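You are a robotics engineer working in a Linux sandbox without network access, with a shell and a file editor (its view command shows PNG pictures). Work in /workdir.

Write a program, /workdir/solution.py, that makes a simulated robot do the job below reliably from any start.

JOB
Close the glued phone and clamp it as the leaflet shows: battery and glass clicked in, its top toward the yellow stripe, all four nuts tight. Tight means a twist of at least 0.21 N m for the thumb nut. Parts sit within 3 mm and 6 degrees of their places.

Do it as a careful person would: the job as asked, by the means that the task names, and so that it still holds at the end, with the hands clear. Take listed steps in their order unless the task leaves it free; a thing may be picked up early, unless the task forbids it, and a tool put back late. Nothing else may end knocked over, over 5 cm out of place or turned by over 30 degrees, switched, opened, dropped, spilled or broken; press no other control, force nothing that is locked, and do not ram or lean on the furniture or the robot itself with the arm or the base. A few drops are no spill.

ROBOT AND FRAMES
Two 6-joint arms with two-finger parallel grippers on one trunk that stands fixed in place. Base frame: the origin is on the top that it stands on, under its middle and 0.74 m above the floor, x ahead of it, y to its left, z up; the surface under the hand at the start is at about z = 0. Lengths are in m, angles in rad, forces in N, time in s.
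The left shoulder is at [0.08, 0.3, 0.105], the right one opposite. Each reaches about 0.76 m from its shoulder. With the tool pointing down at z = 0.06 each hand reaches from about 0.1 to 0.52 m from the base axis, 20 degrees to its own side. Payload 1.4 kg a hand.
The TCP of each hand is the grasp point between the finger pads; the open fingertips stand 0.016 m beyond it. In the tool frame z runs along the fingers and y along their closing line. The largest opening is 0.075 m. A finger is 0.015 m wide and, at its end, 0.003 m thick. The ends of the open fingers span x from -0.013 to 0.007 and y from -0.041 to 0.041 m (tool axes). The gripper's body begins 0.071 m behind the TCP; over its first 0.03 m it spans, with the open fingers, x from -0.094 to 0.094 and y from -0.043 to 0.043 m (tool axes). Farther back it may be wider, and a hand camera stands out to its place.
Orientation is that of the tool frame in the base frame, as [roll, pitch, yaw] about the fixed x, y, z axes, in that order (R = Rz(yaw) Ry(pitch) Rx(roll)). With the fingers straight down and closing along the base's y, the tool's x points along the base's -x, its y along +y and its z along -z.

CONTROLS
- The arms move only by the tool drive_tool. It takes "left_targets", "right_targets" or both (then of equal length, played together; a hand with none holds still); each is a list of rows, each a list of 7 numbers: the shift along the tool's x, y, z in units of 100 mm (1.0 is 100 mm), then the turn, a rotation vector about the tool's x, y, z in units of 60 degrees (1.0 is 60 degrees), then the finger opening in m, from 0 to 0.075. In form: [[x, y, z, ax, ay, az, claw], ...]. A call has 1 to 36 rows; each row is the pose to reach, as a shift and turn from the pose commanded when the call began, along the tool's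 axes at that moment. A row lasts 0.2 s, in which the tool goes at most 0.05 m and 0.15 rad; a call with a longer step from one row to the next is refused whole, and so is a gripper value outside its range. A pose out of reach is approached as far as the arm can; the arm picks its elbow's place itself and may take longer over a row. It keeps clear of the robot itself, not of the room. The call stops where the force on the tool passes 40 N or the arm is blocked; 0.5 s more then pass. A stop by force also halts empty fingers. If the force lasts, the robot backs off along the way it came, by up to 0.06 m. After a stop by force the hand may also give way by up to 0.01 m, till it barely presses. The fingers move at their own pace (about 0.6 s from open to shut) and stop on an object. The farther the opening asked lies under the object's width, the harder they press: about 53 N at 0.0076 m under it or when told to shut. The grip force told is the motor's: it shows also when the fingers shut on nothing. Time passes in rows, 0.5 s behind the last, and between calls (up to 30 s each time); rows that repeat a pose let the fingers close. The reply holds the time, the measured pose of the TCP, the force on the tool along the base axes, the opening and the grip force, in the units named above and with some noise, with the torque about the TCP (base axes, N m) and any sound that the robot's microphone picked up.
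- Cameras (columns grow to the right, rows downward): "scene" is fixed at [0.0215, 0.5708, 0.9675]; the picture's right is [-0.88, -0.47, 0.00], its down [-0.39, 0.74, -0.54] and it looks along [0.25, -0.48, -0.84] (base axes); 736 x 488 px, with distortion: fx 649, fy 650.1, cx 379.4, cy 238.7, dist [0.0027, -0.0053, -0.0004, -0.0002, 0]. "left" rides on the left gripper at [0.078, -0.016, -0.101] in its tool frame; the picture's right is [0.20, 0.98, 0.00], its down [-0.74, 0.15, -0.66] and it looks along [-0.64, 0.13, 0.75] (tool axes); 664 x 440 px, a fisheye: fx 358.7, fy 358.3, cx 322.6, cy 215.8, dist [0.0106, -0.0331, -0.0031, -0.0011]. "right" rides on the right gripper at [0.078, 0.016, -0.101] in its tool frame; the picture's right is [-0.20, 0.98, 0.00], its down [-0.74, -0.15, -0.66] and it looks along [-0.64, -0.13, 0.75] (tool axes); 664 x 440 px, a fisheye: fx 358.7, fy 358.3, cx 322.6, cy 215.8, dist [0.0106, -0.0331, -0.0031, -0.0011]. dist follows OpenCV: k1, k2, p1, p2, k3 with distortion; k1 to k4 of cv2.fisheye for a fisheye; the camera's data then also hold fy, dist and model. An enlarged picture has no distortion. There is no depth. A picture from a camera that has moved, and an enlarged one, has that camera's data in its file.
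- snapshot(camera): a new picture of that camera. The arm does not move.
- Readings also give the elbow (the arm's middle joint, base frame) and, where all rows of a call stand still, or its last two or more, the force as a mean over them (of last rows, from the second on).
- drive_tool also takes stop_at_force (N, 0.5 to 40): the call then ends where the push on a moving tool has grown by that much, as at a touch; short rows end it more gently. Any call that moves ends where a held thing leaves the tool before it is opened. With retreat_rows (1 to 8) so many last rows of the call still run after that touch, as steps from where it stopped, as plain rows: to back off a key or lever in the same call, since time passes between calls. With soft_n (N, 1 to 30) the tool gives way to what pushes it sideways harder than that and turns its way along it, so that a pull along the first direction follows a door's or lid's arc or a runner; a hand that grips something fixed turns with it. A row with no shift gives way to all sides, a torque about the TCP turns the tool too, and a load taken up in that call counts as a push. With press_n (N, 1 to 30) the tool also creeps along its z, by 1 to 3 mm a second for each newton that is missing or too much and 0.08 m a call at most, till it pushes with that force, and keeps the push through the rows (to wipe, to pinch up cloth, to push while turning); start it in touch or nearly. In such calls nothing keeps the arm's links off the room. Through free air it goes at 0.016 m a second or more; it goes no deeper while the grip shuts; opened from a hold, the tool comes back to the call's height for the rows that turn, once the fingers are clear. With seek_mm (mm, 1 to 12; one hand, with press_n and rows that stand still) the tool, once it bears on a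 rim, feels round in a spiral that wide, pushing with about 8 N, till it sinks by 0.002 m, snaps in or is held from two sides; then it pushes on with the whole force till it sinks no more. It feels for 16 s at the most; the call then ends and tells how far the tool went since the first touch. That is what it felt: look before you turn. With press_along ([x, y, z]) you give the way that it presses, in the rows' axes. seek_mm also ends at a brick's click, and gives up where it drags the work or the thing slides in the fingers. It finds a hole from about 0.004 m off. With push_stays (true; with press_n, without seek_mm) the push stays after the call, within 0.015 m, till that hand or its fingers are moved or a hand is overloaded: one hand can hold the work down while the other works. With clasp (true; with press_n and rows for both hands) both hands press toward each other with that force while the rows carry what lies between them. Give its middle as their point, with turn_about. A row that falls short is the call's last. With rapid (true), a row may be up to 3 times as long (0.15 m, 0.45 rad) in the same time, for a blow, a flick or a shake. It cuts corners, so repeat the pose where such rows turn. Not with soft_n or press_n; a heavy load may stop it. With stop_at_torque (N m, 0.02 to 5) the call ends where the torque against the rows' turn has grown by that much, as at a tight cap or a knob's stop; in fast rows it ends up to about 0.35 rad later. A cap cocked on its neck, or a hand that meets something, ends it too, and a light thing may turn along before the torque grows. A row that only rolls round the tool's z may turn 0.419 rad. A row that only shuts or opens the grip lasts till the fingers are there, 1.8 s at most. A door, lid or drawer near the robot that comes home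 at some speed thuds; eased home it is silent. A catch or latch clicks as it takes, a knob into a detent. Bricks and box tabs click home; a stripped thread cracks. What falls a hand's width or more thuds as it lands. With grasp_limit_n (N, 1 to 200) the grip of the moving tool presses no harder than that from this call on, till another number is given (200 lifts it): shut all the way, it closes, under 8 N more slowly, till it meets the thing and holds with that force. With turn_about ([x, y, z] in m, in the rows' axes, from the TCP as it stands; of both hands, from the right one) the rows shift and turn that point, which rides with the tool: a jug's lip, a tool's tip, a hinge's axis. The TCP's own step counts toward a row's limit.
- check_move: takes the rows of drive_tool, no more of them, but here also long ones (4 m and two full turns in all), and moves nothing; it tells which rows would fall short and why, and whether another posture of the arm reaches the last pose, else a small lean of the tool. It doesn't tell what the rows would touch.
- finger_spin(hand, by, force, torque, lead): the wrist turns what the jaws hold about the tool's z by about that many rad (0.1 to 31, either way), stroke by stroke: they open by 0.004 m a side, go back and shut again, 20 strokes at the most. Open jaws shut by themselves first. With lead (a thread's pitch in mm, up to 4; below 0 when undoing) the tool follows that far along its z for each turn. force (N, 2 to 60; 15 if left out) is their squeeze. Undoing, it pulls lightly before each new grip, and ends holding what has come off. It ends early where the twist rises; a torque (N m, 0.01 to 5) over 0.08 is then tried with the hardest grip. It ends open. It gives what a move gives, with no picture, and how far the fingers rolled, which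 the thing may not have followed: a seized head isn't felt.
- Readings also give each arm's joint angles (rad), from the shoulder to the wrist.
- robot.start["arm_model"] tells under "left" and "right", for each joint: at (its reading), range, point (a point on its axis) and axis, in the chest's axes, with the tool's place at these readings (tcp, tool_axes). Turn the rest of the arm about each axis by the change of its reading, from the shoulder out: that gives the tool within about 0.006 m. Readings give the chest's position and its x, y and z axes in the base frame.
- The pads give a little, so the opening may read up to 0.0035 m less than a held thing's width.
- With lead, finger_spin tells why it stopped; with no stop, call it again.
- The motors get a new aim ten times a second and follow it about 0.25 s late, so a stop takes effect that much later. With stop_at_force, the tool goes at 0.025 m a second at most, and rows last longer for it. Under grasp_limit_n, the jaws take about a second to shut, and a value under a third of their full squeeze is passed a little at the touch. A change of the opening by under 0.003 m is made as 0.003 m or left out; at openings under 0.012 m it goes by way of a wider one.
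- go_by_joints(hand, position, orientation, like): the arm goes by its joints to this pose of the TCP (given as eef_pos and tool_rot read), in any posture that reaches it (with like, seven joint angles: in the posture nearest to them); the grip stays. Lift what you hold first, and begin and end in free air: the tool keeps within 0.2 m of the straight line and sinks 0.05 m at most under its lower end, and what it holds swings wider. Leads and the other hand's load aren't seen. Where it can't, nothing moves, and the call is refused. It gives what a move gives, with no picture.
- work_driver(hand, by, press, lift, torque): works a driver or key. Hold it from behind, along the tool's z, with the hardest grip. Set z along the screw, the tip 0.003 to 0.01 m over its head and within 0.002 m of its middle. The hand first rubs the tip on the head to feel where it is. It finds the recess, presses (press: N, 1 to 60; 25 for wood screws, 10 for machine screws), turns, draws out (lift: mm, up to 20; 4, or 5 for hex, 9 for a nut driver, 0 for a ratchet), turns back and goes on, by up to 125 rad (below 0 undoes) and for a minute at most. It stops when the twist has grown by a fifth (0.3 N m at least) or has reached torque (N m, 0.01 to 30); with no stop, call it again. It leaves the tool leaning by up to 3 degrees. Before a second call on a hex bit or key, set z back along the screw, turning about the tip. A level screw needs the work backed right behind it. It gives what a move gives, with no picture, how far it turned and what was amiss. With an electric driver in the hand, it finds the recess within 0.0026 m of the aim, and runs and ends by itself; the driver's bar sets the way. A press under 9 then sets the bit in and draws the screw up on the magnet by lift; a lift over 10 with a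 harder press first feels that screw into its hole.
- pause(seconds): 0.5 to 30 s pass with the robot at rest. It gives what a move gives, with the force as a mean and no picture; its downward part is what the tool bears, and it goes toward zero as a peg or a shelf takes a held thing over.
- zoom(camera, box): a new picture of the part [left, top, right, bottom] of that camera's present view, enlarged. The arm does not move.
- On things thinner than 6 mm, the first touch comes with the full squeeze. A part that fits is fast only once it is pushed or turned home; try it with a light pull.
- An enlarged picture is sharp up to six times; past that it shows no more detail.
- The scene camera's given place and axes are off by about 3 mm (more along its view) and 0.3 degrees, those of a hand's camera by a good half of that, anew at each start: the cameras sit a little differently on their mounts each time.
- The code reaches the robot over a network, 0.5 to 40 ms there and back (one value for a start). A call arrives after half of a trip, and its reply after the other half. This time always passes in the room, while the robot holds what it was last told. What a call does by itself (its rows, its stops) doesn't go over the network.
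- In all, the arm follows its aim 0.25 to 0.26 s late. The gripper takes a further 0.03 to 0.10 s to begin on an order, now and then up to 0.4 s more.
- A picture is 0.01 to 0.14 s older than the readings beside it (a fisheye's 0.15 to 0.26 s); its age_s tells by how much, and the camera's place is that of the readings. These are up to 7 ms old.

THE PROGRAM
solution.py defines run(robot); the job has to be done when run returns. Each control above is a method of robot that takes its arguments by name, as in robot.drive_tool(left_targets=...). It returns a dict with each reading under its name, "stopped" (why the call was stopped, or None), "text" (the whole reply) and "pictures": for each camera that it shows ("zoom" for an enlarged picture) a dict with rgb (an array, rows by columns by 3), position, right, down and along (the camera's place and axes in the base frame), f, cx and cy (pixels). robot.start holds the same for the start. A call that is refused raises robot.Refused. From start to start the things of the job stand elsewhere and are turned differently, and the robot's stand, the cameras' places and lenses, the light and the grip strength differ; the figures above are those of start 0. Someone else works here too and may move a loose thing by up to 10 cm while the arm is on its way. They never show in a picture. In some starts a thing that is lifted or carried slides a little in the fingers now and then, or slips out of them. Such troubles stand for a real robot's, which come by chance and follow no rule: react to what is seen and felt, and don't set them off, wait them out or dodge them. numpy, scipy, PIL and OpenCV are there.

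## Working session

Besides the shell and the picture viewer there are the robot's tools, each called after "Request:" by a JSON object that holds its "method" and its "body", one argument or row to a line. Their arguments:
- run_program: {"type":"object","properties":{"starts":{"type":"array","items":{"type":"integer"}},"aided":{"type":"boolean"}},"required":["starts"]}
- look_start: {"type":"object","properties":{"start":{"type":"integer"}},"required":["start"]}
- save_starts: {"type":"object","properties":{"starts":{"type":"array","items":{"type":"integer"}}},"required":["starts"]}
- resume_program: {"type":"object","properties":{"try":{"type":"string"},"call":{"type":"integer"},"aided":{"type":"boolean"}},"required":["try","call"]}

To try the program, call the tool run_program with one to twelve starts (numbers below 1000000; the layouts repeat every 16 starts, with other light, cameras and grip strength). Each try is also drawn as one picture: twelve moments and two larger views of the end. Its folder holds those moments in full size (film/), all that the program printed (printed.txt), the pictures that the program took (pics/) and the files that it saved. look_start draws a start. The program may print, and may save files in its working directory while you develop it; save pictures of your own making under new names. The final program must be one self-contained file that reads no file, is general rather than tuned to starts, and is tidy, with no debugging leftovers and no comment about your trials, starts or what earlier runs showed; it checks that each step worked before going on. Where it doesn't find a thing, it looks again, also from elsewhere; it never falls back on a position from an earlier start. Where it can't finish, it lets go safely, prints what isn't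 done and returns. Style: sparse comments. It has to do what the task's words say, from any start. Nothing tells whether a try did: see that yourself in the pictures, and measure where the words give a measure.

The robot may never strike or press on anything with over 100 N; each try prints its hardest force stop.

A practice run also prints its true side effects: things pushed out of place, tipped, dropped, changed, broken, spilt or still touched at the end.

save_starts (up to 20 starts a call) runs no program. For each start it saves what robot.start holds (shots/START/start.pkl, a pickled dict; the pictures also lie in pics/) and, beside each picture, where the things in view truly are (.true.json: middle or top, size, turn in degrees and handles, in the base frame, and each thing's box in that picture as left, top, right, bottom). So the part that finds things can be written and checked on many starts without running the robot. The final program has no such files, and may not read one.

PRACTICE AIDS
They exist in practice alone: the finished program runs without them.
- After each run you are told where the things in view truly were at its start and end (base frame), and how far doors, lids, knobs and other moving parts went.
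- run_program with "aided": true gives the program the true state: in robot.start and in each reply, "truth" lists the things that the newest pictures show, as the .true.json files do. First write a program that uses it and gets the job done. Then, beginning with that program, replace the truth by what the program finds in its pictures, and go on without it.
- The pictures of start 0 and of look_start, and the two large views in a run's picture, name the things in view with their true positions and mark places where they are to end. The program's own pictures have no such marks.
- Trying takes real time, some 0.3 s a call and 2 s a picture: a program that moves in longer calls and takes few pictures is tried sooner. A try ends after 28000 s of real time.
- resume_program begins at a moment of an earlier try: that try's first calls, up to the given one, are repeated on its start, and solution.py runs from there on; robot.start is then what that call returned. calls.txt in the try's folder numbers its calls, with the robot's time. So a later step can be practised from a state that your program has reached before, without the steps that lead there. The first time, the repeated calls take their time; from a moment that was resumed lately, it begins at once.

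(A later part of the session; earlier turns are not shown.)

```bash
cd /workdir && ls -la . src dev runs && cat src/a_geom.py
```

```text
.:
total 36
drwxr-xr-x  8 agent agent 4096 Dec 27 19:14 .
drwxr-xr-x 22 root  root  4096 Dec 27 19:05 ..
drwxr-xr-x  2 agent agent 4096 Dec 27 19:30 dev
drwxr-xr-x  2 agent agent 4096 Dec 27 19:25 pics
drwxr-xr-x 17 agent agent 4096 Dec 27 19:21 runs
drwxr-xr-x 18 agent agent 4096 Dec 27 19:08 shots
-rw-r--r--  1 agent agent 1875 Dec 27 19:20 solution.py
drwxr-xr-x  2 agent agent 4096 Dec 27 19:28 src
drwxr-xr-x  3 agent agent 4096 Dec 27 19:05 start0

dev:
total 256
drwxr-xr-x 2 agent agent   4096 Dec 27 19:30 .
drwxr-xr-x 8 agent agent   4096 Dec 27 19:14 ..
-rw-r--r-- 1 agent agent 204016 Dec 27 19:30 cal.pkl
-rw-r--r-- 1 agent agent   2806 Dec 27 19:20 devlib.py
-rw-r--r-- 1 agent agent   4916 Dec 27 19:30 pshapes.py
-rw-r--r-- 1 agent agent    330 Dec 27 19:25 sheet.py
-rw-r--r-- 1 agent agent    726 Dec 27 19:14 t1.py
-rw-r--r-- 1 agent agent    803 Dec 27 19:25 t2.py
-rw-r--r-- 1 agent agent   1231 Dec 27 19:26 t3.py
-rw-r--r-- 1 agent agent    550 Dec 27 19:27 t4.py
-rw-r--r-- 1 agent agent   2598 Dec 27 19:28 t5.py
-rw-r--r-- 1 agent agent    602 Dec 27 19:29 t6.py
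-rw-r--r-- 1 agent agent   1513 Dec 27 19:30 t7.py
-rw-r--r-- 1 agent agent   1668 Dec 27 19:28 vis.py

runs:
total 68
drwxr-xr-x 17 agent agent 4096 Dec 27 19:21 .
drwxr-xr-x  8 agent agent 4096 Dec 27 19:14 ..
drwxr-xr-x  4 agent agent 4096 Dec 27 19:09 002_start14
drwxr-xr-x  4 agent agent 4096 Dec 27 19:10 003_start14
drwxr-xr-x  4 agent agent 4096 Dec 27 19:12 004_start0
drwxr-xr-x  4 agent agent 4096 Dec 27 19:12 004_start1
drwxr-xr-x  4 agent agent 4096 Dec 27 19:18 005_start10
drwxr-xr-x  4 agent agent 4096 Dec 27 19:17 005_start12
drwxr-xr-x  4 agent agent 4096 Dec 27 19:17 005_start13
drwxr-xr-x  4 agent agent 4096 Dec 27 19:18 005_start14
drwxr-xr-x  4 agent agent 4096 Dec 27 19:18 005_start28
drwxr-xr-x  4 agent agent 4096 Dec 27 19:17 005_start29
drwxr-xr-x  4 agent agent 4096 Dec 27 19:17 005_start6
drwxr-xr-x  4 agent agent 4096 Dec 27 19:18 005_start8
drwxr-xr-x  4 agent agent 4096 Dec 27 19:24 006_start2
drwxr-xr-x  4 agent agent 4096 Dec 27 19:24 006_start3
drwxr-xr-x  4 agent agent 4096 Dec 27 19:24 006_start4

src:
total 28
drwxr-xr-x 2 agent agent  4096 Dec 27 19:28 .
drwxr-xr-x 8 agent agent  4096 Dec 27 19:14 ..
-rw-r--r-- 1 agent agent  4020 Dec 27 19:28 a_geom.py
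-rw-r--r-- 1 agent agent 14789 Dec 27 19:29 b_vision.py
import cv2
import numpy as np
from scipy.spatial import ConvexHull
from scipy.spatial.transform import Rotation

MM = 0.001
DEG = np.pi / 180
UP = np.array([0.0, 0.0, 1.0])


# ---------------------------------------------------------------- geometry

def pose(R=None, p=None):
    T = np.eye(4)
    if R is not None:
        T[:3, :3] = R
    if p is not None:
        T[:3, 3] = p
    return T


def shift(x, y, z):
    return pose(p=(x, y, z))


def turn(axis, a):
    i, j = ((1, 2), (2, 0), (0, 1))["xyz".index(axis)]
    T = np.eye(4)
    T[i, i] = T[j, j] = np.cos(a)
    T[j, i] = np.sin(a)
    T[i, j] = -T[j, i]
    return T


def flat(x, y, z, yaw):
    return shift(x, y, z) @ turn("z", yaw)


def inv(T):
    return pose(T[:3, :3].T, -T[:3, :3].T @ T[:3, 3])


def apply(T, pts):
    return np.asarray(pts, float) @ T[:3, :3].T + T[:3, 3]


def rotmat(v):
    return cv2.Rodrigues(np.array(v, float))[0]


def rotvec(R):
    return Rotation.from_matrix(R[:3, :3]).as_rotvec()


def step(v):
    return pose(rotmat(v[3:]), v[:3])


def unstep(T):
    return np.r_[T[:3, 3], rotvec(T)]


def wrap(a, period=2 * np.pi):
    return (a + period / 2) % period - period / 2


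def unit(v):
    return v / (np.linalg.norm(v, axis=-1, keepdims=True) + 1e-12)


def norm(v):
    return float(np.linalg.norm(v))


def yaw_of(T):
    return float(np.arctan2(T[1, 0] - T[0, 1], T[0, 0] + T[1, 1]))


def tilt_of(T):
    return float(np.arccos(np.clip(T[2, 2], -1, 1)))


def raised(T, dz):
    return shift(0, 0, dz) @ T


def blend(A, B, s):
    return pose(A[:3, :3] @ rotmat(s * rotvec(inv(A) @ B)), (1 - s) * A[:3, 3] + s * B[:3, 3])


# ---------------------------------------------------------------- arm kinematics

ROOT = {"left": np.array([0.06, 0.3, 0.1051]), "right": np.array([0.06, -0.3, 0.1051])}
SHOULDER, UPPER, FORE, FORE_BEND, WRIST = 0.02, 0.264, 0.2522, 0.2402, 0.0741
TOOL = shift(0.044, 0, 0.1662)
Q_LOW = np.array([-2.5, -1.53, 0.04, -1.535, -1.53, -2.059])
Q_HIGH = np.array([2.5, 2.05, 3.05, 1.535, 1.53, 2.059])


def links(side, q):
    """Frames at the six joints, then the tool."""
    a = shift(*ROOT[side]) @ turn("z", q[0])
    b = a @ shift(SHOULDER, 0, 0) @ turn("y", q[1])
    c = b @ shift(0, 0, UPPER) @ turn("y", q[2] - FORE_BEND)
    d = c @ shift(0, 0, FORE) @ turn("y", q[3] + FORE_BEND)
    e = d @ shift(0, 0, WRIST) @ turn("x", q[4])
    f = e @ turn("z", q[5])
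    return a, b, c, d, e, f, f @ TOOL


def forward(side, q):
    return links(side, q)[-1]


def inverse(side, T):
    """Joint angles of the elbow-up posture, or None beyond the arm's length."""
    W = T @ inv(TOOL)
    w = W[:3, 3] - ROOT[side]
    az = np.arctan2(w[1], w[0])
    R = turn("z", -az)[:3, :3] @ W[:3, :3]
    pitch = np.arctan2(R[0, 2], R[2, 2]) % (2 * np.pi)
    side_lean = -np.arcsin(np.clip(R[1, 2], -1, 1))
    roll = np.arctan2(R[1, 0], R[1, 1])
    r = np.hypot(w[0], w[1]) - SHOULDER - WRIST * np.sin(pitch)
    h = w[2] - WRIST * np.cos(pitch)
    c = (r * r + h * h - UPPER ** 2 - FORE ** 2) / (2 * UPPER * FORE)
    if abs(c) > 0.995:
        return None
    bend = np.arccos(c)
    lift = np.arctan2(r, h) - np.arctan2(FORE * np.sin(bend), UPPER + FORE * c)
    elbow = bend + FORE_BEND
    return np.array([az, lift, elbow, pitch - lift - elbow, side_lean, roll])


def slack(side, T):
    """Smallest distance of a joint from its limits at this pose, in rad."""
    q = inverse(side, T)
    return -1.0 if q is None else float(min((q - Q_LOW).min(), (Q_HIGH - q).min()))


def jacobian(side, q):
    """Tool motion (shift, turn; base axes) per joint motion."""
    frames = links(side, q)
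    tip = frames[-1][:3, 3]
    axes = np.array([F[:3, k] for F, k in zip(frames, (2, 1, 1, 1, 0, 2))])
    arms = tip - np.array([F[:3, 3] for F in frames[:6]])
    return np.vstack([np.cross(axes, arms).T, axes.T])


def tool_down(p, yaw, tilt=0.0):
    """Tool pose at p: the camera looks toward yaw, the fingers lean that way by tilt."""
    return flat(*p, yaw) @ turn("y", np.pi - tilt)
```

```bash
cd /workdir && cat src/b_vision.py
```

```text
# ---------------------------------------------------------------- pictures

class Picture:
    def __init__(self, data):
        self.rgb = data["rgb"]
        self.focal = np.array([data["f"], data.get("fy", data["f"])], float)
        self.centre = np.array([data["cx"], data["cy"]], float)
        self.fisheye = data.get("model") == "fisheye"
        self.dist = np.array(data.get("dist", np.zeros(5)), float)
        u, _, vt = np.linalg.svd(np.array([data["right"], data["down"], data["along"]]).T)
        self.pose = pose(u @ vt, data["position"])
        self.size = np.array(self.rgb.shape[1::-1])
        self.blurs = {}

    def warp(self, r):
        k = self.dist
        if not self.fisheye:
            return r * (1 + k[0] * r ** 2 + k[1] * r ** 4)
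        t = np.arctan(r)
        return t * (1 + t * t * (k[0] + t * t * (k[1] + t * t * (k[2] + t * t * k[3]))))

    def project(self, X):
        """Pixels of points given in the camera's frame."""
        X = np.asarray(X, float)
        xy = X[..., :2] / np.maximum(X[..., 2:], 0.3 * np.linalg.norm(X, axis=-1, keepdims=True))
        r = np.linalg.norm(xy, axis=-1, keepdims=True) + 1e-12
        return xy / r * self.warp(r) * self.focal + self.centre

    def rays(self, uv):
        xy = (np.asarray(uv, float) - self.centre) / self.focal
        d = np.linalg.norm(xy, axis=-1, keepdims=True) + 1e-12
        if self.fisheye or self.dist.any():
            table = np.tan(np.linspace(0, 1.25, 600))
            xy = xy / d * np.interp(d, self.warp(table), table)
        return unit(np.concatenate([xy, np.ones_like(d)], -1))

    def shows(self, X, margin=2.0):
        uv = self.project(X)
        ahead = X[..., 2] > 0.52 * np.linalg.norm(X, axis=-1)
        return ahead & (uv > margin).all(-1) & (uv < self.size - 1 - margin).all(-1)

    def blurred(self, sigma):
        if sigma not in self.blurs:
            self.blurs[sigma] = cv2.GaussianBlur(self.rgb.astype(np.float32), (0, 0), sigma)
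        return self.blurs[sigma]


# ---------------------------------------------------------------- shapes

# A cue weighs the change of log colour across an edge; it is positive toward the part.
BRIGHT = np.array([1, 1, 1]) / 3
WHITE = np.array([0.0, 0.2, 0.8])
GREEN = np.array([-0.7, 1.0, -0.3])
BLUE = np.array([-1.0, 0.0, 1.0])
YELLOW = np.array([0.5, 0.5, -1.0])
COPPER = np.array([1.0, -0.5, -0.5])
DARK = np.array([-1.0, 0.0, 0.0])
ANY = np.zeros(3)


def rect(x0, x1, y0, y1):
    return np.array([[x0, y0], [x1, y0], [x1, y1], [x0, y1]], float)


def ring(x, y, r, n=16):
    a = (np.arange(n) + 0.5) * 2 * np.pi / n
    return np.c_[x + r * np.cos(a), y + r * np.sin(a)]


def rounded(hx, hy, r, n=3):
    a = np.linspace(0, np.pi / 2, n + 1)
    return np.vstack([np.c_[sx * (hx - r) + r * np.cos(a + k * np.pi / 2), sy * (hy - r) + r * np.sin(a + k * np.pi / 2)]
                      for k, (sx, sy) in enumerate([(1, 1), (-1, 1), (-1, -1), (1, -1)])])


class Shape:
    """Edges to look for and convex solids that hide them; built in mm, kept in m."""

    def __init__(self, spacing=2.0, graze=0.08):
        self.spacing, self.graze = spacing, graze
        self.edges = np.zeros((0, 8, 3))
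        self.rods = []
        self.solids = []
        self.points = np.zeros((0, 3))

    def edge(self, a, b, n1, n2, outer, crease):
        """Edge a-b with face 1 on its left; a cue of None leaves that case out."""
        a, b = np.array(a, float), np.array(b, float)
        d, length = unit(b - a), norm(b - a)
        count = max(1, int(length / self.spacing + 0.37))
        rows = np.zeros((count, 8, 3))
        rows[:, 0] = (a + np.outer((np.arange(count) + 0.5) / count, b - a)) * MM
        cues = [np.full(3, np.nan) if c is None else c for c in (outer, crease)]
        rows[:, 1:] = [d, n1, n2, np.cross(n1, d), np.cross(d, n2), *cues]
        self.edges = np.concatenate([self.edges, rows])

    def solid(self, points):
        points = np.array(points, float) * MM
        planes = ConvexHull(points).equations
        self.solids.append(planes[np.unique(planes.round(6), axis=0, return_index=True)[1]])
        self.points = np.vstack([self.points, points])

    def block(self, poly, z0, z1):
        self.solid([[x, y, z] for x, y in poly for z in (z0, z1)])

    def rim(self, poly, z, outer, crease, up=1):
        for a, b in zip(poly, np.roll(poly, -1, 0)):
            side = unit(np.array([b[1] - a[1], a[0] - b[0], 0]))
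            self.edge([*a, z], [*b, z], *((UP, side) if up > 0 else (side, -UP)), outer, crease)

    def corners(self, poly, z0, z1, outer):
        sides = unit(np.c_[(np.roll(poly, -1, 0) - poly)[:, ::-1] * [1, -1], np.zeros(len(poly))])
        for i, p in enumerate(poly):
            self.edge([*p, z0], [*p, z1], sides[i - 1], sides[i], outer, None)

    def prism(self, poly, z0, z1, outer, crease=BRIGHT):
        self.block(poly, z0, z1)
        self.rim(poly, z1, outer, crease)
        self.rim(poly, z0, outer, None, up=-1)
        self.corners(poly, z0, z1, outer)

    def decal(self, poly, z, cue):
        for a, b in zip(poly, np.roll(poly, -1, 0)):
            self.edge([*a, z], [*b, z], UP, UP, None, cue)

    def hole(self, x, y, r, z, cue=-BRIGHT):
        self.decal(ring(x, y, r), z, cue)

    def rod(self, x, y, r, z0, z1, cue):
        count = max(1, int((z1 - z0) / self.spacing + 0.37))
        for z in z0 + (np.arange(count) + 0.5) / count * (z1 - z0):
            self.rods.append([x * MM, y * MM, z * MM, r * MM, *cue])

    def facing(self, eye):
        """Edge points turned to the eye: place, tangent, way into the part, cue."""
        P, D, n1, n2, f1, f2, outer, crease = self.edges.transpose(1, 0, 2)
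        view = unit(eye - P)
        one, two = (n1 * view).sum(1), (n2 * view).sum(1)
        cue = np.where(((one > 0) & (two > 0))[:, None], crease, outer)
        keep = (np.maximum(one, two) > self.graze) & ~np.isnan(cue[:, 0])
        keep &= (np.minimum(one, two) <= 0) | (np.minimum(one, two) > self.graze)
        found = [np.stack([P, D, np.where((one > 0)[:, None], f1, f2), cue], 1)[keep]]
        if self.rods:
            rods = np.array(self.rods)
            to = (eye - rods[:, :3]) * [1, 1, 0]
            c = np.minimum(rods[:, 3:4] / np.linalg.norm(to, axis=1, keepdims=True), 1)
            for sign in (1, -1):
                out = unit(to) * c + sign * np.cross(UP, unit(to)) * np.sqrt(1 - c * c)
                found.append(np.stack([rods[:, :3] + out * rods[:, 3:4], np.tile(UP, (len(rods), 1)), -out,
                                       rods[:, 4:]], 1)[c[:, 0] < 0.5])
        return np.concatenate(found)

    def hides(self, eye, P, grow):
        """Which of the points lie behind a solid."""
        hidden = np.zeros(len(P), bool)
        for planes in self.solids:
            room = grow - planes[:, 3] - planes[:, :3] @ eye
            rate = (P - eye) @ planes[:, :3].T
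            t = room / np.where(np.abs(rate) < 1e-12, 1e-12, rate)
            first = np.where(rate < -1e-12, t, 0).max(1)
            last = np.where(rate > -1e-12, t, 1).min(1)
            hidden |= first < np.minimum(last, 1)
        return hidden


# ---------------------------------------------------------------- fitting shapes to pictures

def skew(v):
    return np.array([[0, -v[2], v[1]], [v[2], 0, -v[0]], [-v[1], v[0], 0]])


class Body:
    """A shape on its parent (or the camera), free to leave its nominal pose by about sigma (mm, degrees)."""

    def __init__(self, shape, nominal, sigma=None, parent=None, seen=True, margin=1.5 * MM):
        self.shape, self.nominal, self.parent, self.seen, self.margin = shape, nominal, parent, seen, margin
        self.sigma = np.zeros(6) if sigma is None else np.array(sigma, float) * ([MM] * 3 + [DEG] * 3)
        self.delta = np.zeros(6)
        self.cov = np.diag(self.sigma ** 2)
        self.count = self.matched = 0

    @property
    def local(self):
        return self.nominal @ step(self.delta)

    @property
    def pose(self):
        return self.local if self.parent is None else self.parent.pose @ self.local

    @property
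    def chain(self):
        return [self] + ([] if self.parent is None else self.parent.chain)

    @property
    def support(self):
        return self.matched / max(self.count, 1)


class Edges:
    """The edge points of some bodies that a picture should show."""

    def __init__(self, picture, bodies):
        self.picture = picture
        poses = [b.pose for b in bodies]
        rows, owner = [np.zeros((0, 4, 3))], [np.zeros(0, int)]
        for i, (b, T) in enumerate(zip(bodies, poses)):
            if b.shape is not None and b.seen:
                e = b.shape.facing(inv(T)[:3, 3])
                e[:, :3] = e[:, :3] @ T[:3, :3].T
                e[:, 0] += T[:3, 3]
                rows.append(e[picture.shows(e[:, 0], 4)])
                owner.append(np.full(len(rows[-1]), i))
        rows, owner = np.concatenate(rows), np.concatenate(owner)
        roots = np.array([id(b.chain[-1]) for b in bodies])
        for b, T, root in zip(bodies, poses, roots):
            if b.shape is not None and b.shape.solids and len(rows):
                back, kin = inv(T), roots[owner] == root
                P, hidden = apply(back, rows[:, 0]), np.zeros(len(rows), bool)
                for group, grow in ((kin, -0.25 * MM), (~kin, b.margin)):
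                    if group.any():
                        hidden[group] = b.shape.hides(back[:3, 3], P[group], grow)
                rows, owner = rows[~hidden], owner[~hidden]
        X, eps = rows[:, 0], 1e-5
        uv = picture.project(X)
        slopes = np.stack([(picture.project(X + eps * a) - uv) / eps for a in np.eye(3)], -1)
        along = np.einsum("nij,nj->ni", slopes, rows[:, 1])
        normal = unit(along)[:, ::-1] * [1, -1]
        normal *= np.where((np.einsum("nij,nj->ni", slopes, rows[:, 2]) * normal).sum(1) < 0, -1, 1)[:, None]
        gain = np.einsum("ni,nij->nj", normal, slopes)
        self.X, self.uv, self.normal, self.gain, self.cue, self.owner = X, uv, normal, gain, rows[:, 3], owner
        self.weight = np.clip(np.linalg.norm(along, axis=1) / np.linalg.norm(gain, axis=1), 0.05, 1)
        self.pixel = max(1.0, float(np.sqrt(picture.focal[0] / 450)))

    def jacobian(self, bodies, columns):
        """Pixel shift along each normal per sigma of each freedom."""
        J = np.zeros((len(self.X), sum(len(c) for c in columns)))
        for b, cols in zip(bodies, columns):
            if len(cols):
                moved = np.array([any(a is b for a in other.chain) for other in bodies])[self.owner]
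                T = b.pose
                axes = T[:3, :3] @ rotmat(b.delta[3:]).T
                g = self.gain[moved]
                full = np.c_[g @ axes, np.cross(self.X[moved] - T[:3, 3], g) @ axes] * b.sigma
                J[np.ix_(moved, cols)] = full[:, b.sigma > 0]
        return J

    def search(self, radius, keep=3):
        """The likeliest colour steps along each normal: offsets in pixels, and weights."""
        pace = float(max(0.7, 2.0 ** np.round(np.log2(radius / 14))))
        n = int(radius / pace) + 4
        t = np.arange(-n, n + 1) * pace
        side = self.normal[:, ::-1] * [1, -1]
        image, line = self.picture.blurred(max(0.7, 0.8 * pace)), 0
        for s in (-1.5, 0, 1.5):
            at = (self.uv + s * self.pixel * side)[:, None] + t[None, :, None] * self.normal[:, None]
            line = line + cv2.remap(image, at.astype(np.float32), None, cv2.INTER_LINEAR,
                                    borderMode=cv2.BORDER_REPLICATE) / 3
        slope = np.linalg.norm(line[:, 2:] - line[:, :-2], axis=2)[:, 1:-1]
        logs = np.log(line + 8)
        change = np.einsum("nlc,nc->nl", logs[:, 4:] - logs[:, :-4], self.cue.astype(np.float32))
        fits = np.where(self.cue.any(1)[:, None], np.clip(change / 0.12, 0, 1), 0.7)[:, 1:-1]
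        before, mid, after = slope[:, :-2], slope[:, 1:-1], slope[:, 2:]
        score = ((mid > before) & (mid >= after) & (mid > 3)) * fits * mid / (mid + 14)
        best = np.argsort(-score, axis=1)[:, :keep]
        fine = 0.5 * (before - after) / np.minimum(before - 2 * mid + after, -1e-3)
        offsets = t[3:-3][best] + pace * np.clip(np.take_along_axis(fine, best, 1), -0.5, 0.5)
        return offsets, np.take_along_axis(score, best, 1)


def fit(pictures, bodies, reach=(8, 3, 1.2)):
    """Moves the bodies onto the edges in pictures from one camera place; reach (mm) narrows pass by pass."""
    sizes = np.cumsum([0] + [int((b.sigma > 0).sum()) for b in bodies])
    columns = [np.arange(a, b) for a, b in zip(sizes, sizes[1:])]
    z, H, seen = np.zeros(sizes[-1]), np.eye(sizes[-1]), []
    for b, cols in zip(bodies, columns):
        z[cols] = b.delta[b.sigma > 0] / b.sigma[b.sigma > 0]
    for far in reach:
        seen = [e for e in (Edges(p, bodies) for p in pictures) if len(e.X)]
        if not seen:
            break
        J, offsets, scores, wide, fine = [], [], [], [], []
        for e in seen:
            J.append(e.jacobian(bodies, columns))
            radius = max(far * MM * float(np.median(np.linalg.norm(e.gain, axis=1))), 3 * e.pixel)
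            e.offsets, e.scores = e.search(radius)
            offsets.append(e.offsets)
            scores.append(e.scores)
            fine.append(np.full(len(e.X), 0.6 * e.pixel))
            wide.append(np.clip(1.5 * np.linalg.norm(J[-1], axis=1), fine[-1], radius / 2))
        J, offsets, scores, wide, fine = map(np.concatenate, (J, offsets, scores, wide, fine))
        weight = np.concatenate([e.weight for e in seen])
        dz = np.zeros(len(z))
        for narrow in (1, 1, 0.7, 0.7, 0.5, 0.5, 0.35, 0.35, 0.25, 0.25):
            spread = np.maximum(wide * narrow, fine)
            miss = offsets - (J @ dz)[:, None]
            belief = scores * np.exp(-0.5 * (miss / spread[:, None]) ** 2)
            total = belief.sum(1) + 1e-9
            w = weight * total / (total + 0.15) / (2.5 * spread) ** 2
            H = np.eye(len(z)) + J.T @ (J * w[:, None])
            dz = np.linalg.solve(H, J.T @ (w * (belief * offsets).sum(1) / total) - z)
        z = z + dz
        for b, cols in zip(bodies, columns):
            b.delta[b.sigma > 0] = z[cols] * b.sigma[b.sigma > 0]
    cov = np.linalg.inv(H)
    if seen:
        hit = ((np.abs(offsets - (J @ dz)[:, None]) < 2.2 * fine[:, None]) & (scores > 0.15)).any(1)
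        owner = np.concatenate([e.owner for e in seen])
    for i, (b, cols) in enumerate(zip(bodies, columns)):
        free = np.flatnonzero(b.sigma > 0)
        b.cov[np.ix_(free, free)] = cov[np.ix_(cols, cols)] * np.outer(b.sigma[free], b.sigma[free])
        b.count = float(weight[owner == i].sum()) if seen else 0
        b.matched = float(weight[hit & (owner == i)].sum()) if seen else 0
```

```bash
cd /workdir && cat dev/pshapes.py dev/devlib.py dev/vis.py
```

```text
def mk_base(p):
    s=Shape(3.0,0.4)
    s.prism(rect(-95,95,-p['hy'],p['hy']),p['z0'],p['h'],DARK,None)
    s.decal(rect(p['s0'],p['s1'],-p['sy'],p['sy']),15.1,YELLOW)
    s.spacing=1.5
    for sx in(-1,1):
        for sy in(-1,1):
            x,y=sx*p['x'],sy*p['y']
            s.block(ring(x,y,2.5,8),15,60)
            s.rod(x,y,p['r'],46,59,ANY)
            s.rod(x,y,p['r2'],20,43,ANY)
            s.decal(ring(x,y,p['rt'],10),p['zt'],ANY)
            s.decal(ring(sx*p['px'],sy*p['py'],p['pr'],8),p['pz'],BRIGHT)
    return s
P_base=dict(hy=70,z0=0.5,s0=-90,s1=-82,sy=60,h=14.5,x=42,y=55,r=3,r2=2.7,zt=60.5,rt=2.2,px=42.7,py=18,pr=1.4,pz=22.5)
def mk_cradle(p):
    s=Shape(1.5); x0,x1,hy,f,h=-p['hx'],p['hx'],36,p['f'],p['h']
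    s.block(rect(x0,x1,-hy,hy),0,f)
    s.rim(rect(x0,x1,-hy,hy),0,GREEN,None,up=-1); s.corners(rect(x0,x1,-hy,hy),0,f,GREEN)
    X,Y=np.eye(3)[:2]
    s.edge([x0,hy,f],[x0,-hy,f],UP,-X,GREEN,BRIGHT)
    s.edge([x1,-hy,h],[x1,hy,h],UP,X,GREEN,BRIGHT)
    xi,xc,hc,xs,yi,yc=p['xi'],p['xc'],p['hc'],p['xs'],p['yi'],p['yc']
    s.solid([[x,y,z] for y in(-hy,hy) for x,z in[(xi,f),(x1,f),(x1,h),(xc,h),(xi,hc)]])
    n=unit(np.array([-(h-hc),0,xc-xi]))
    s.edge([xc,hy,h],[xc,-hy,h],UP,n,GREEN,BRIGHT)
    s.edge([xi,yi,hc],[xi,-yi,hc],n,-X,GREEN,BRIGHT)
    for g in(1,-1):
        def e(a,b,n1,n2,o,c):
            m=np.array([1,g,1]); a,b=(a,b)[::g]; s.edge(m*a,m*b,m*n1,m*n2,o,c)
        s.solid([[x,g*y,z] for x in(xs,xi) for y,z in[(yi,f),(hy,f),(hy,h),(yc,h),(yi,hc)]])
        m=unit(np.array([0,-(h-hc),yc-yi]))
        e([xs,hy,f],[x0,hy,f],UP,Y,GREEN,BRIGHT)
        e([xi,hy,h],[xs,hy,h],UP,Y,GREEN,BRIGHT)
        e([x1,hy,h],[xc,hy,h],UP,Y,GREEN,BRIGHT)
        e([xs,hy,h],[xs,yc,h],UP,-X,GREEN,BRIGHT)
        e([xs,yc,h],[xi,yc,h],UP,m,None,BRIGHT)
        e([xs,yi,hc],[xi,yi,hc],m,-Y,None,BRIGHT)
        e([xs,hy,f],[xs,hy,h],Y,-X,GREEN,None)
        e([x1,hy,f],[x1,hy,h],X,Y,GREEN,None)
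        s.hole(p['px'],g*p['py'],p['pr'],f,-GREEN*.5-BRIGHT)
    return s
P_cradle=dict(hx=22,f=7,h=22.5,xi=13,xc=16,hc=19,xs=-9,yi=30,yc=32.5,px=-9,py=18,pr=3.5)
def mk_phone(p):
    s=Shape(2.0); o=rounded(64,p['hy'],p['r']); h=p['h']
    s.block(o,0,1)
    i=rounded(64-1.4,p['hy']-1.4,p['r']-1.4)
    for g in(1,-1):
        s.block(rect(-58,58,*sorted([g*(p['hy']-1.4),g*p['hy']])),0,h); s.block(rect(*sorted([g*62.6,g*64]),-23,23),0,h)
    s.rim(o,h,COPPER,BRIGHT); s.rim(o,p['z0'],COPPER,None,up=-1)
    s.block(rect(p['b0'],p['b1'],-p['by'],p['by']),1,p['bz'])
    s.rim(rect(p['b0'],p['b1'],-p['by'],p['by']),p['bz'],GREEN,None); s.rim(rect(p['b0'],p['b1'],-p['by'],p['by']),p['fz'],GREEN,None,up=-1)
    s.block(rect(p['k0'],p['k1'],-p['ky'],p['ky']),1,p['kz'])
    s.rim(rect(p['k0'],p['k1'],-p['ky'],p['ky']),p['kz'],DARK,None); s.rim(rect(p['k0'],p['k1'],-p['ky'],p['ky']),p['fz'],DARK,None,up=-1)
    if 0: s.decal(rect(p['c0'],p['c1'],-p['cy'],p['cy']),p['fz'],BRIGHT)
    return s
P_phone=dict(hy=29,r=8,h=7,z0=0.2,b0=-59.5,b1=-41.5,by=24.3,bz=4.5,fz=1.5,k0=45.5,k1=58.5,ky=23.3,kz=4.5,c0=-37.5,c1=41.5,cy=17.5)
def mk_glass(p):
    s=Shape(2.0); h=4
    s.prism(rounded(64,p['hy'],p['r']),p['z0'],4,WHITE,None)
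    s.decal(rect(p['s0'],p['s1'],-p['sy'],p['sy']),h,-WHITE)
    s.edge([p['y1'],-24,h],[p['y1'],24,h],UP,UP,None,YELLOW)
    s.decal(rect(p['e0'],p['e1'],-p['ey'],p['ey']),h,-BRIGHT)
    return s
P_glass=dict(hy=29,r=8,h=4,z0=2,s0=-48,s1=52,sy=26,y1=-26,e0=-57.5,e1=-54.5,ey=9)
def mk_battery(p):
    s=Shape(2.0); s.prism(rect(-39,39,-p['hy'],p['hy']),0,p['h'],WHITE,None); return s
P_battery=dict(hy=17,h=4)
def mk_pad(p):
    s=Shape(2.0); o=rounded(63.5,p['hy'],p['r'])
    s.block(o,0,p['h']); s.rim(o,p['h'],BLUE*.5+WHITE*.5,BRIGHT); s.rim(o,0,COPPER,None,up=-1)
    for a,b in zip(o,np.roll(o,-1,0)):
        n=unit(np.array([b[1]-a[1],a[0]-b[0],0])); s.edge([*a,p['m']],[*b,p['m']],n,n,None,-COPPER)
    s.prism(rect(-p['kx'],p['kx'],-p['ky'],p['ky']),p['h'],p['kz'],-BRIGHT,None)
    return s
P_pad=dict(hy=28.5,r=8,h=10,m=4.5,kx=17,ky=9,kz=26)
def mk_bar(p):
    s=Shape(1.5); s.prism(rect(-p['hx'],p['hx'],-67,67),0,p['h'],BLUE)
    for g in(1,-1): s.hole(0,g*p['y'],p['r'],p['h'],-BLUE*.5-BRIGHT)
    return s
P_bar=dict(hx=10,h=10,y=56,r=3.6)
def mk_sleeve(p):
    s=Shape(1.0); o=ring(0,0,10.03,40); s.block(ring(0,0,10),0,p['h'])
    s.rim(o,p['h'],WHITE,BRIGHT); s.rim(o,0,WHITE,None,up=-1); s.rod(0,0,p['r2'],1,27,WHITE); s.hole(0,0,p['r'],p['h']); return s
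P_sleeve=dict(h=28,r=3.6,r2=10)
def mk_nut(p):
    s=Shape(1.0); s.prism(ring(0,0,p['R'],12),p['z0'],15,YELLOW,YELLOW); s.hole(0,0,p['r'],15)
    s.block(ring(0,0,p['c']),0,p['z0']); s.rim(ring(0,0,p['c']),0,YELLOW,None,up=-1); return s
P_nut=dict(R=14,z0=5,r=3.3,c=8)
MK={'clamp base':'base','end cradle':'cradle','glued phone':'phone','front glass':'glass','slim battery pack':'battery','pressure pad':'pad','clamp bar':'bar','stop sleeve':'sleeve','thumb nut':'nut'}
exec(open('/workdir/src/a_geom.py').read())
import pickle, time, json
class Dev:
    def __init__(s,robot):
        s.robot=robot; s.last=robot.start; s.log=[]
        s.cmd={h:s.read(h) for h in('left','right')}
        s.open={h:0.075 for h in s.cmd}
        s.truth=robot.start.get('truth')
    def read(s,h):
        return pose(Rotation.from_euler('xyz',s.last[h+'_tool_rot']).as_matrix(),s.last[h+'_eef_pos'])
    def call(s,name,**k):
        t=time.time(); r=getattr(s.robot,name)(**k)
        if 't' in r: s.last=r
        s.log.append(dict(name=name,args=k,r=r,dt=time.time()-t,cmd=dict(s.cmd),state={a:b for a,b in s.last.items() if a not in('pictures','truth','text')}))
        if r.get('stopped'): print('STOP',r['stopped'])
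        return r
    def rows(s,h,Ts,opening=None,**k):
        if opening is not None: s.open[h]=opening
        for i in range(0,len(Ts),36):
            c=s.cmd[h]
            rows=[list(unstep(inv(c)@T)/np.r_[[.1]*3,[60*DEG]*3])+[s.open[h]] for T in Ts[i:i+36]]
            s.cmd[h]=Ts[i:i+36][-1]
            r=s.call('drive_tool',**{h+'_targets':[[float(x) for x in w] for w in rows]},**k)
            if r['stopped']: s.cmd[h]=s.read(h); break
        return r
    def path(s,h,A,B):
        qa,qb=inverse(h,A),inverse(h,B)
        for n in range(1,100):
            Ts=[forward(h,qa+(qb-qa)*i/n) for i in range(n+1)]
            d=np.array([unstep(inv(a)@b) for a,b in zip(Ts,Ts[1:])])
            if np.linalg.norm(d[:,:3],axis=1).max()<0.045 and np.linalg.norm(d[:,3:],axis=1).max()<0.14: return Ts[1:]
    def line(s,h,B,v=0.02):
        A=s.cmd[h]; d=unstep(inv(A)@B); n=int(max(norm(d[:3])/v,norm(d[3:])/0.14))+1
        return [blend(A,B,i/n) for i in range(1,n+1)]
    def go(s,h,T,**k):
        return s.rows(h,s.path(h,s.cmd[h],T),**k)
    def snap(s,h): return s.call('snapshot',camera=h)['pictures'][h]
    def zoom(s,h,box): return s.call('zoom',camera=h,box=[int(b) for b in box])['pictures']['zoom']
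    def save(s): pickle.dump((s.robot.start,s.log),open('log.pkl','wb'))
def park(h):
    g=1 if h=='left' else -1
    a=g*40*DEG
    return tool_down((0.06+0.22*np.cos(a),g*0.3+0.22*np.sin(a),0.15),a)
def park(h):
    g=1 if h=='left' else -1
    a=(0 if h=='left' else -35)*DEG
    return tool_down((0.06+0.17*np.cos(a),g*0.3+0.17*np.sin(a),0.15),a)
def proj(pic,P):
    R=np.array([pic['right'],pic['down'],pic['along']]); X=(np.atleast_2d(P)-pic['position'])@R.T
    x=X[:,:2]/X[:,2:]
    if pic.get('model')=='fisheye':
        r=np.linalg.norm(x,axis=1,keepdims=True); t=np.arctan(r); k=pic['dist']
        x=x/r*t*(1+k[0]*t**2+k[1]*t**4+k[2]*t**6+k[3]*t**8)
    return x*[pic['f'],pic.get('fy',pic['f'])]+[pic['cx'],pic['cy']]
def boxat(uv,w,W,H):
    h=w*H/W; x=np.clip(uv[0]-w/2,0,W-w); y=np.clip(uv[1]-h/2,0,H-h); return [x,y,x+w,y+h]
exec(open('/workdir/dev/devlib.py').read()); exec(open('/workdir/src/b_vision.py').read())
def draw(pic,bodies,k=1,crop=False):
    e=Edges(pic,bodies); im=cv2.resize(pic.rgb,None,fx=k,fy=k,interpolation=cv2.INTER_CUBIC)
    if len(e.X)==0: return im
    o,s=e.search(3*e.pixel); hit=((abs(o)<1.32*e.pixel)&(s>0.15)).any(1)
    for (u,v),h in zip(e.uv,hit): cv2.circle(im,(int(((u+.5)*k-.5)*16),int(((v+.5)*k-.5)*16)),14,(0,255,255) if h else (255,0,0),-1,cv2.LINE_AA,4)
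    if crop:
        lo=np.maximum(e.uv.min(0)-15,0)*k; hi=(e.uv.max(0)+15)*k; im=im[int(lo[1]):int(hi[1]),int(lo[0]):int(hi[0])]
    return im
def tile(ims,name,cols=3,w=600,h=450):
    out=np.zeros((h*((len(ims)+cols-1)//cols),w*cols,3),'u1')
    for i,m in enumerate(ims):
        k=min(w/m.shape[1],h/m.shape[0]); m=cv2.resize(m,(int(m.shape[1]*k),int(m.shape[0]*k)),interpolation=cv2.INTER_AREA if k<1 else cv2.INTER_CUBIC)
        out[i//cols*h:i//cols*h+m.shape[0],i%cols*w:i%cols*w+m.shape[1]]=m
    cv2.imwrite(name,out[...,::-1])
def finger(g):
    s=Shape(); s.solid([[x,g*y,z] for x,y,z in[(5,0,16),(5,3,16),(-12,0,16),(-12,3,16),(11,0,-60),(11,24,-60),(-75,0,-55),(-75,24,-55),(8,10,-15)]]); return s
FING={g:finger(g) for g in(1,-1)}
PALM=Shape(); PALM.block(rect(-94,22,-46,46),-100,-56)
def handbodies(pic,state,h,margin=3*MM):
    T=pose(Rotation.from_euler('xyz',state[h+'_tool_rot']).as_matrix(),state[h+'_eef_pos'])
    hand=Body(PALM,inv(pic.pose)@T,seen=False,margin=margin)
    return [hand]+[Body(FING[g],shift(0,g*state[h+'_opening']/2,0),parent=hand,seen=False,margin=margin) for g in(1,-1)]
def truepose(t): return flat(*t['centre'][:2],t['foot_top_z'][0],t['yaw']*DEG)
```

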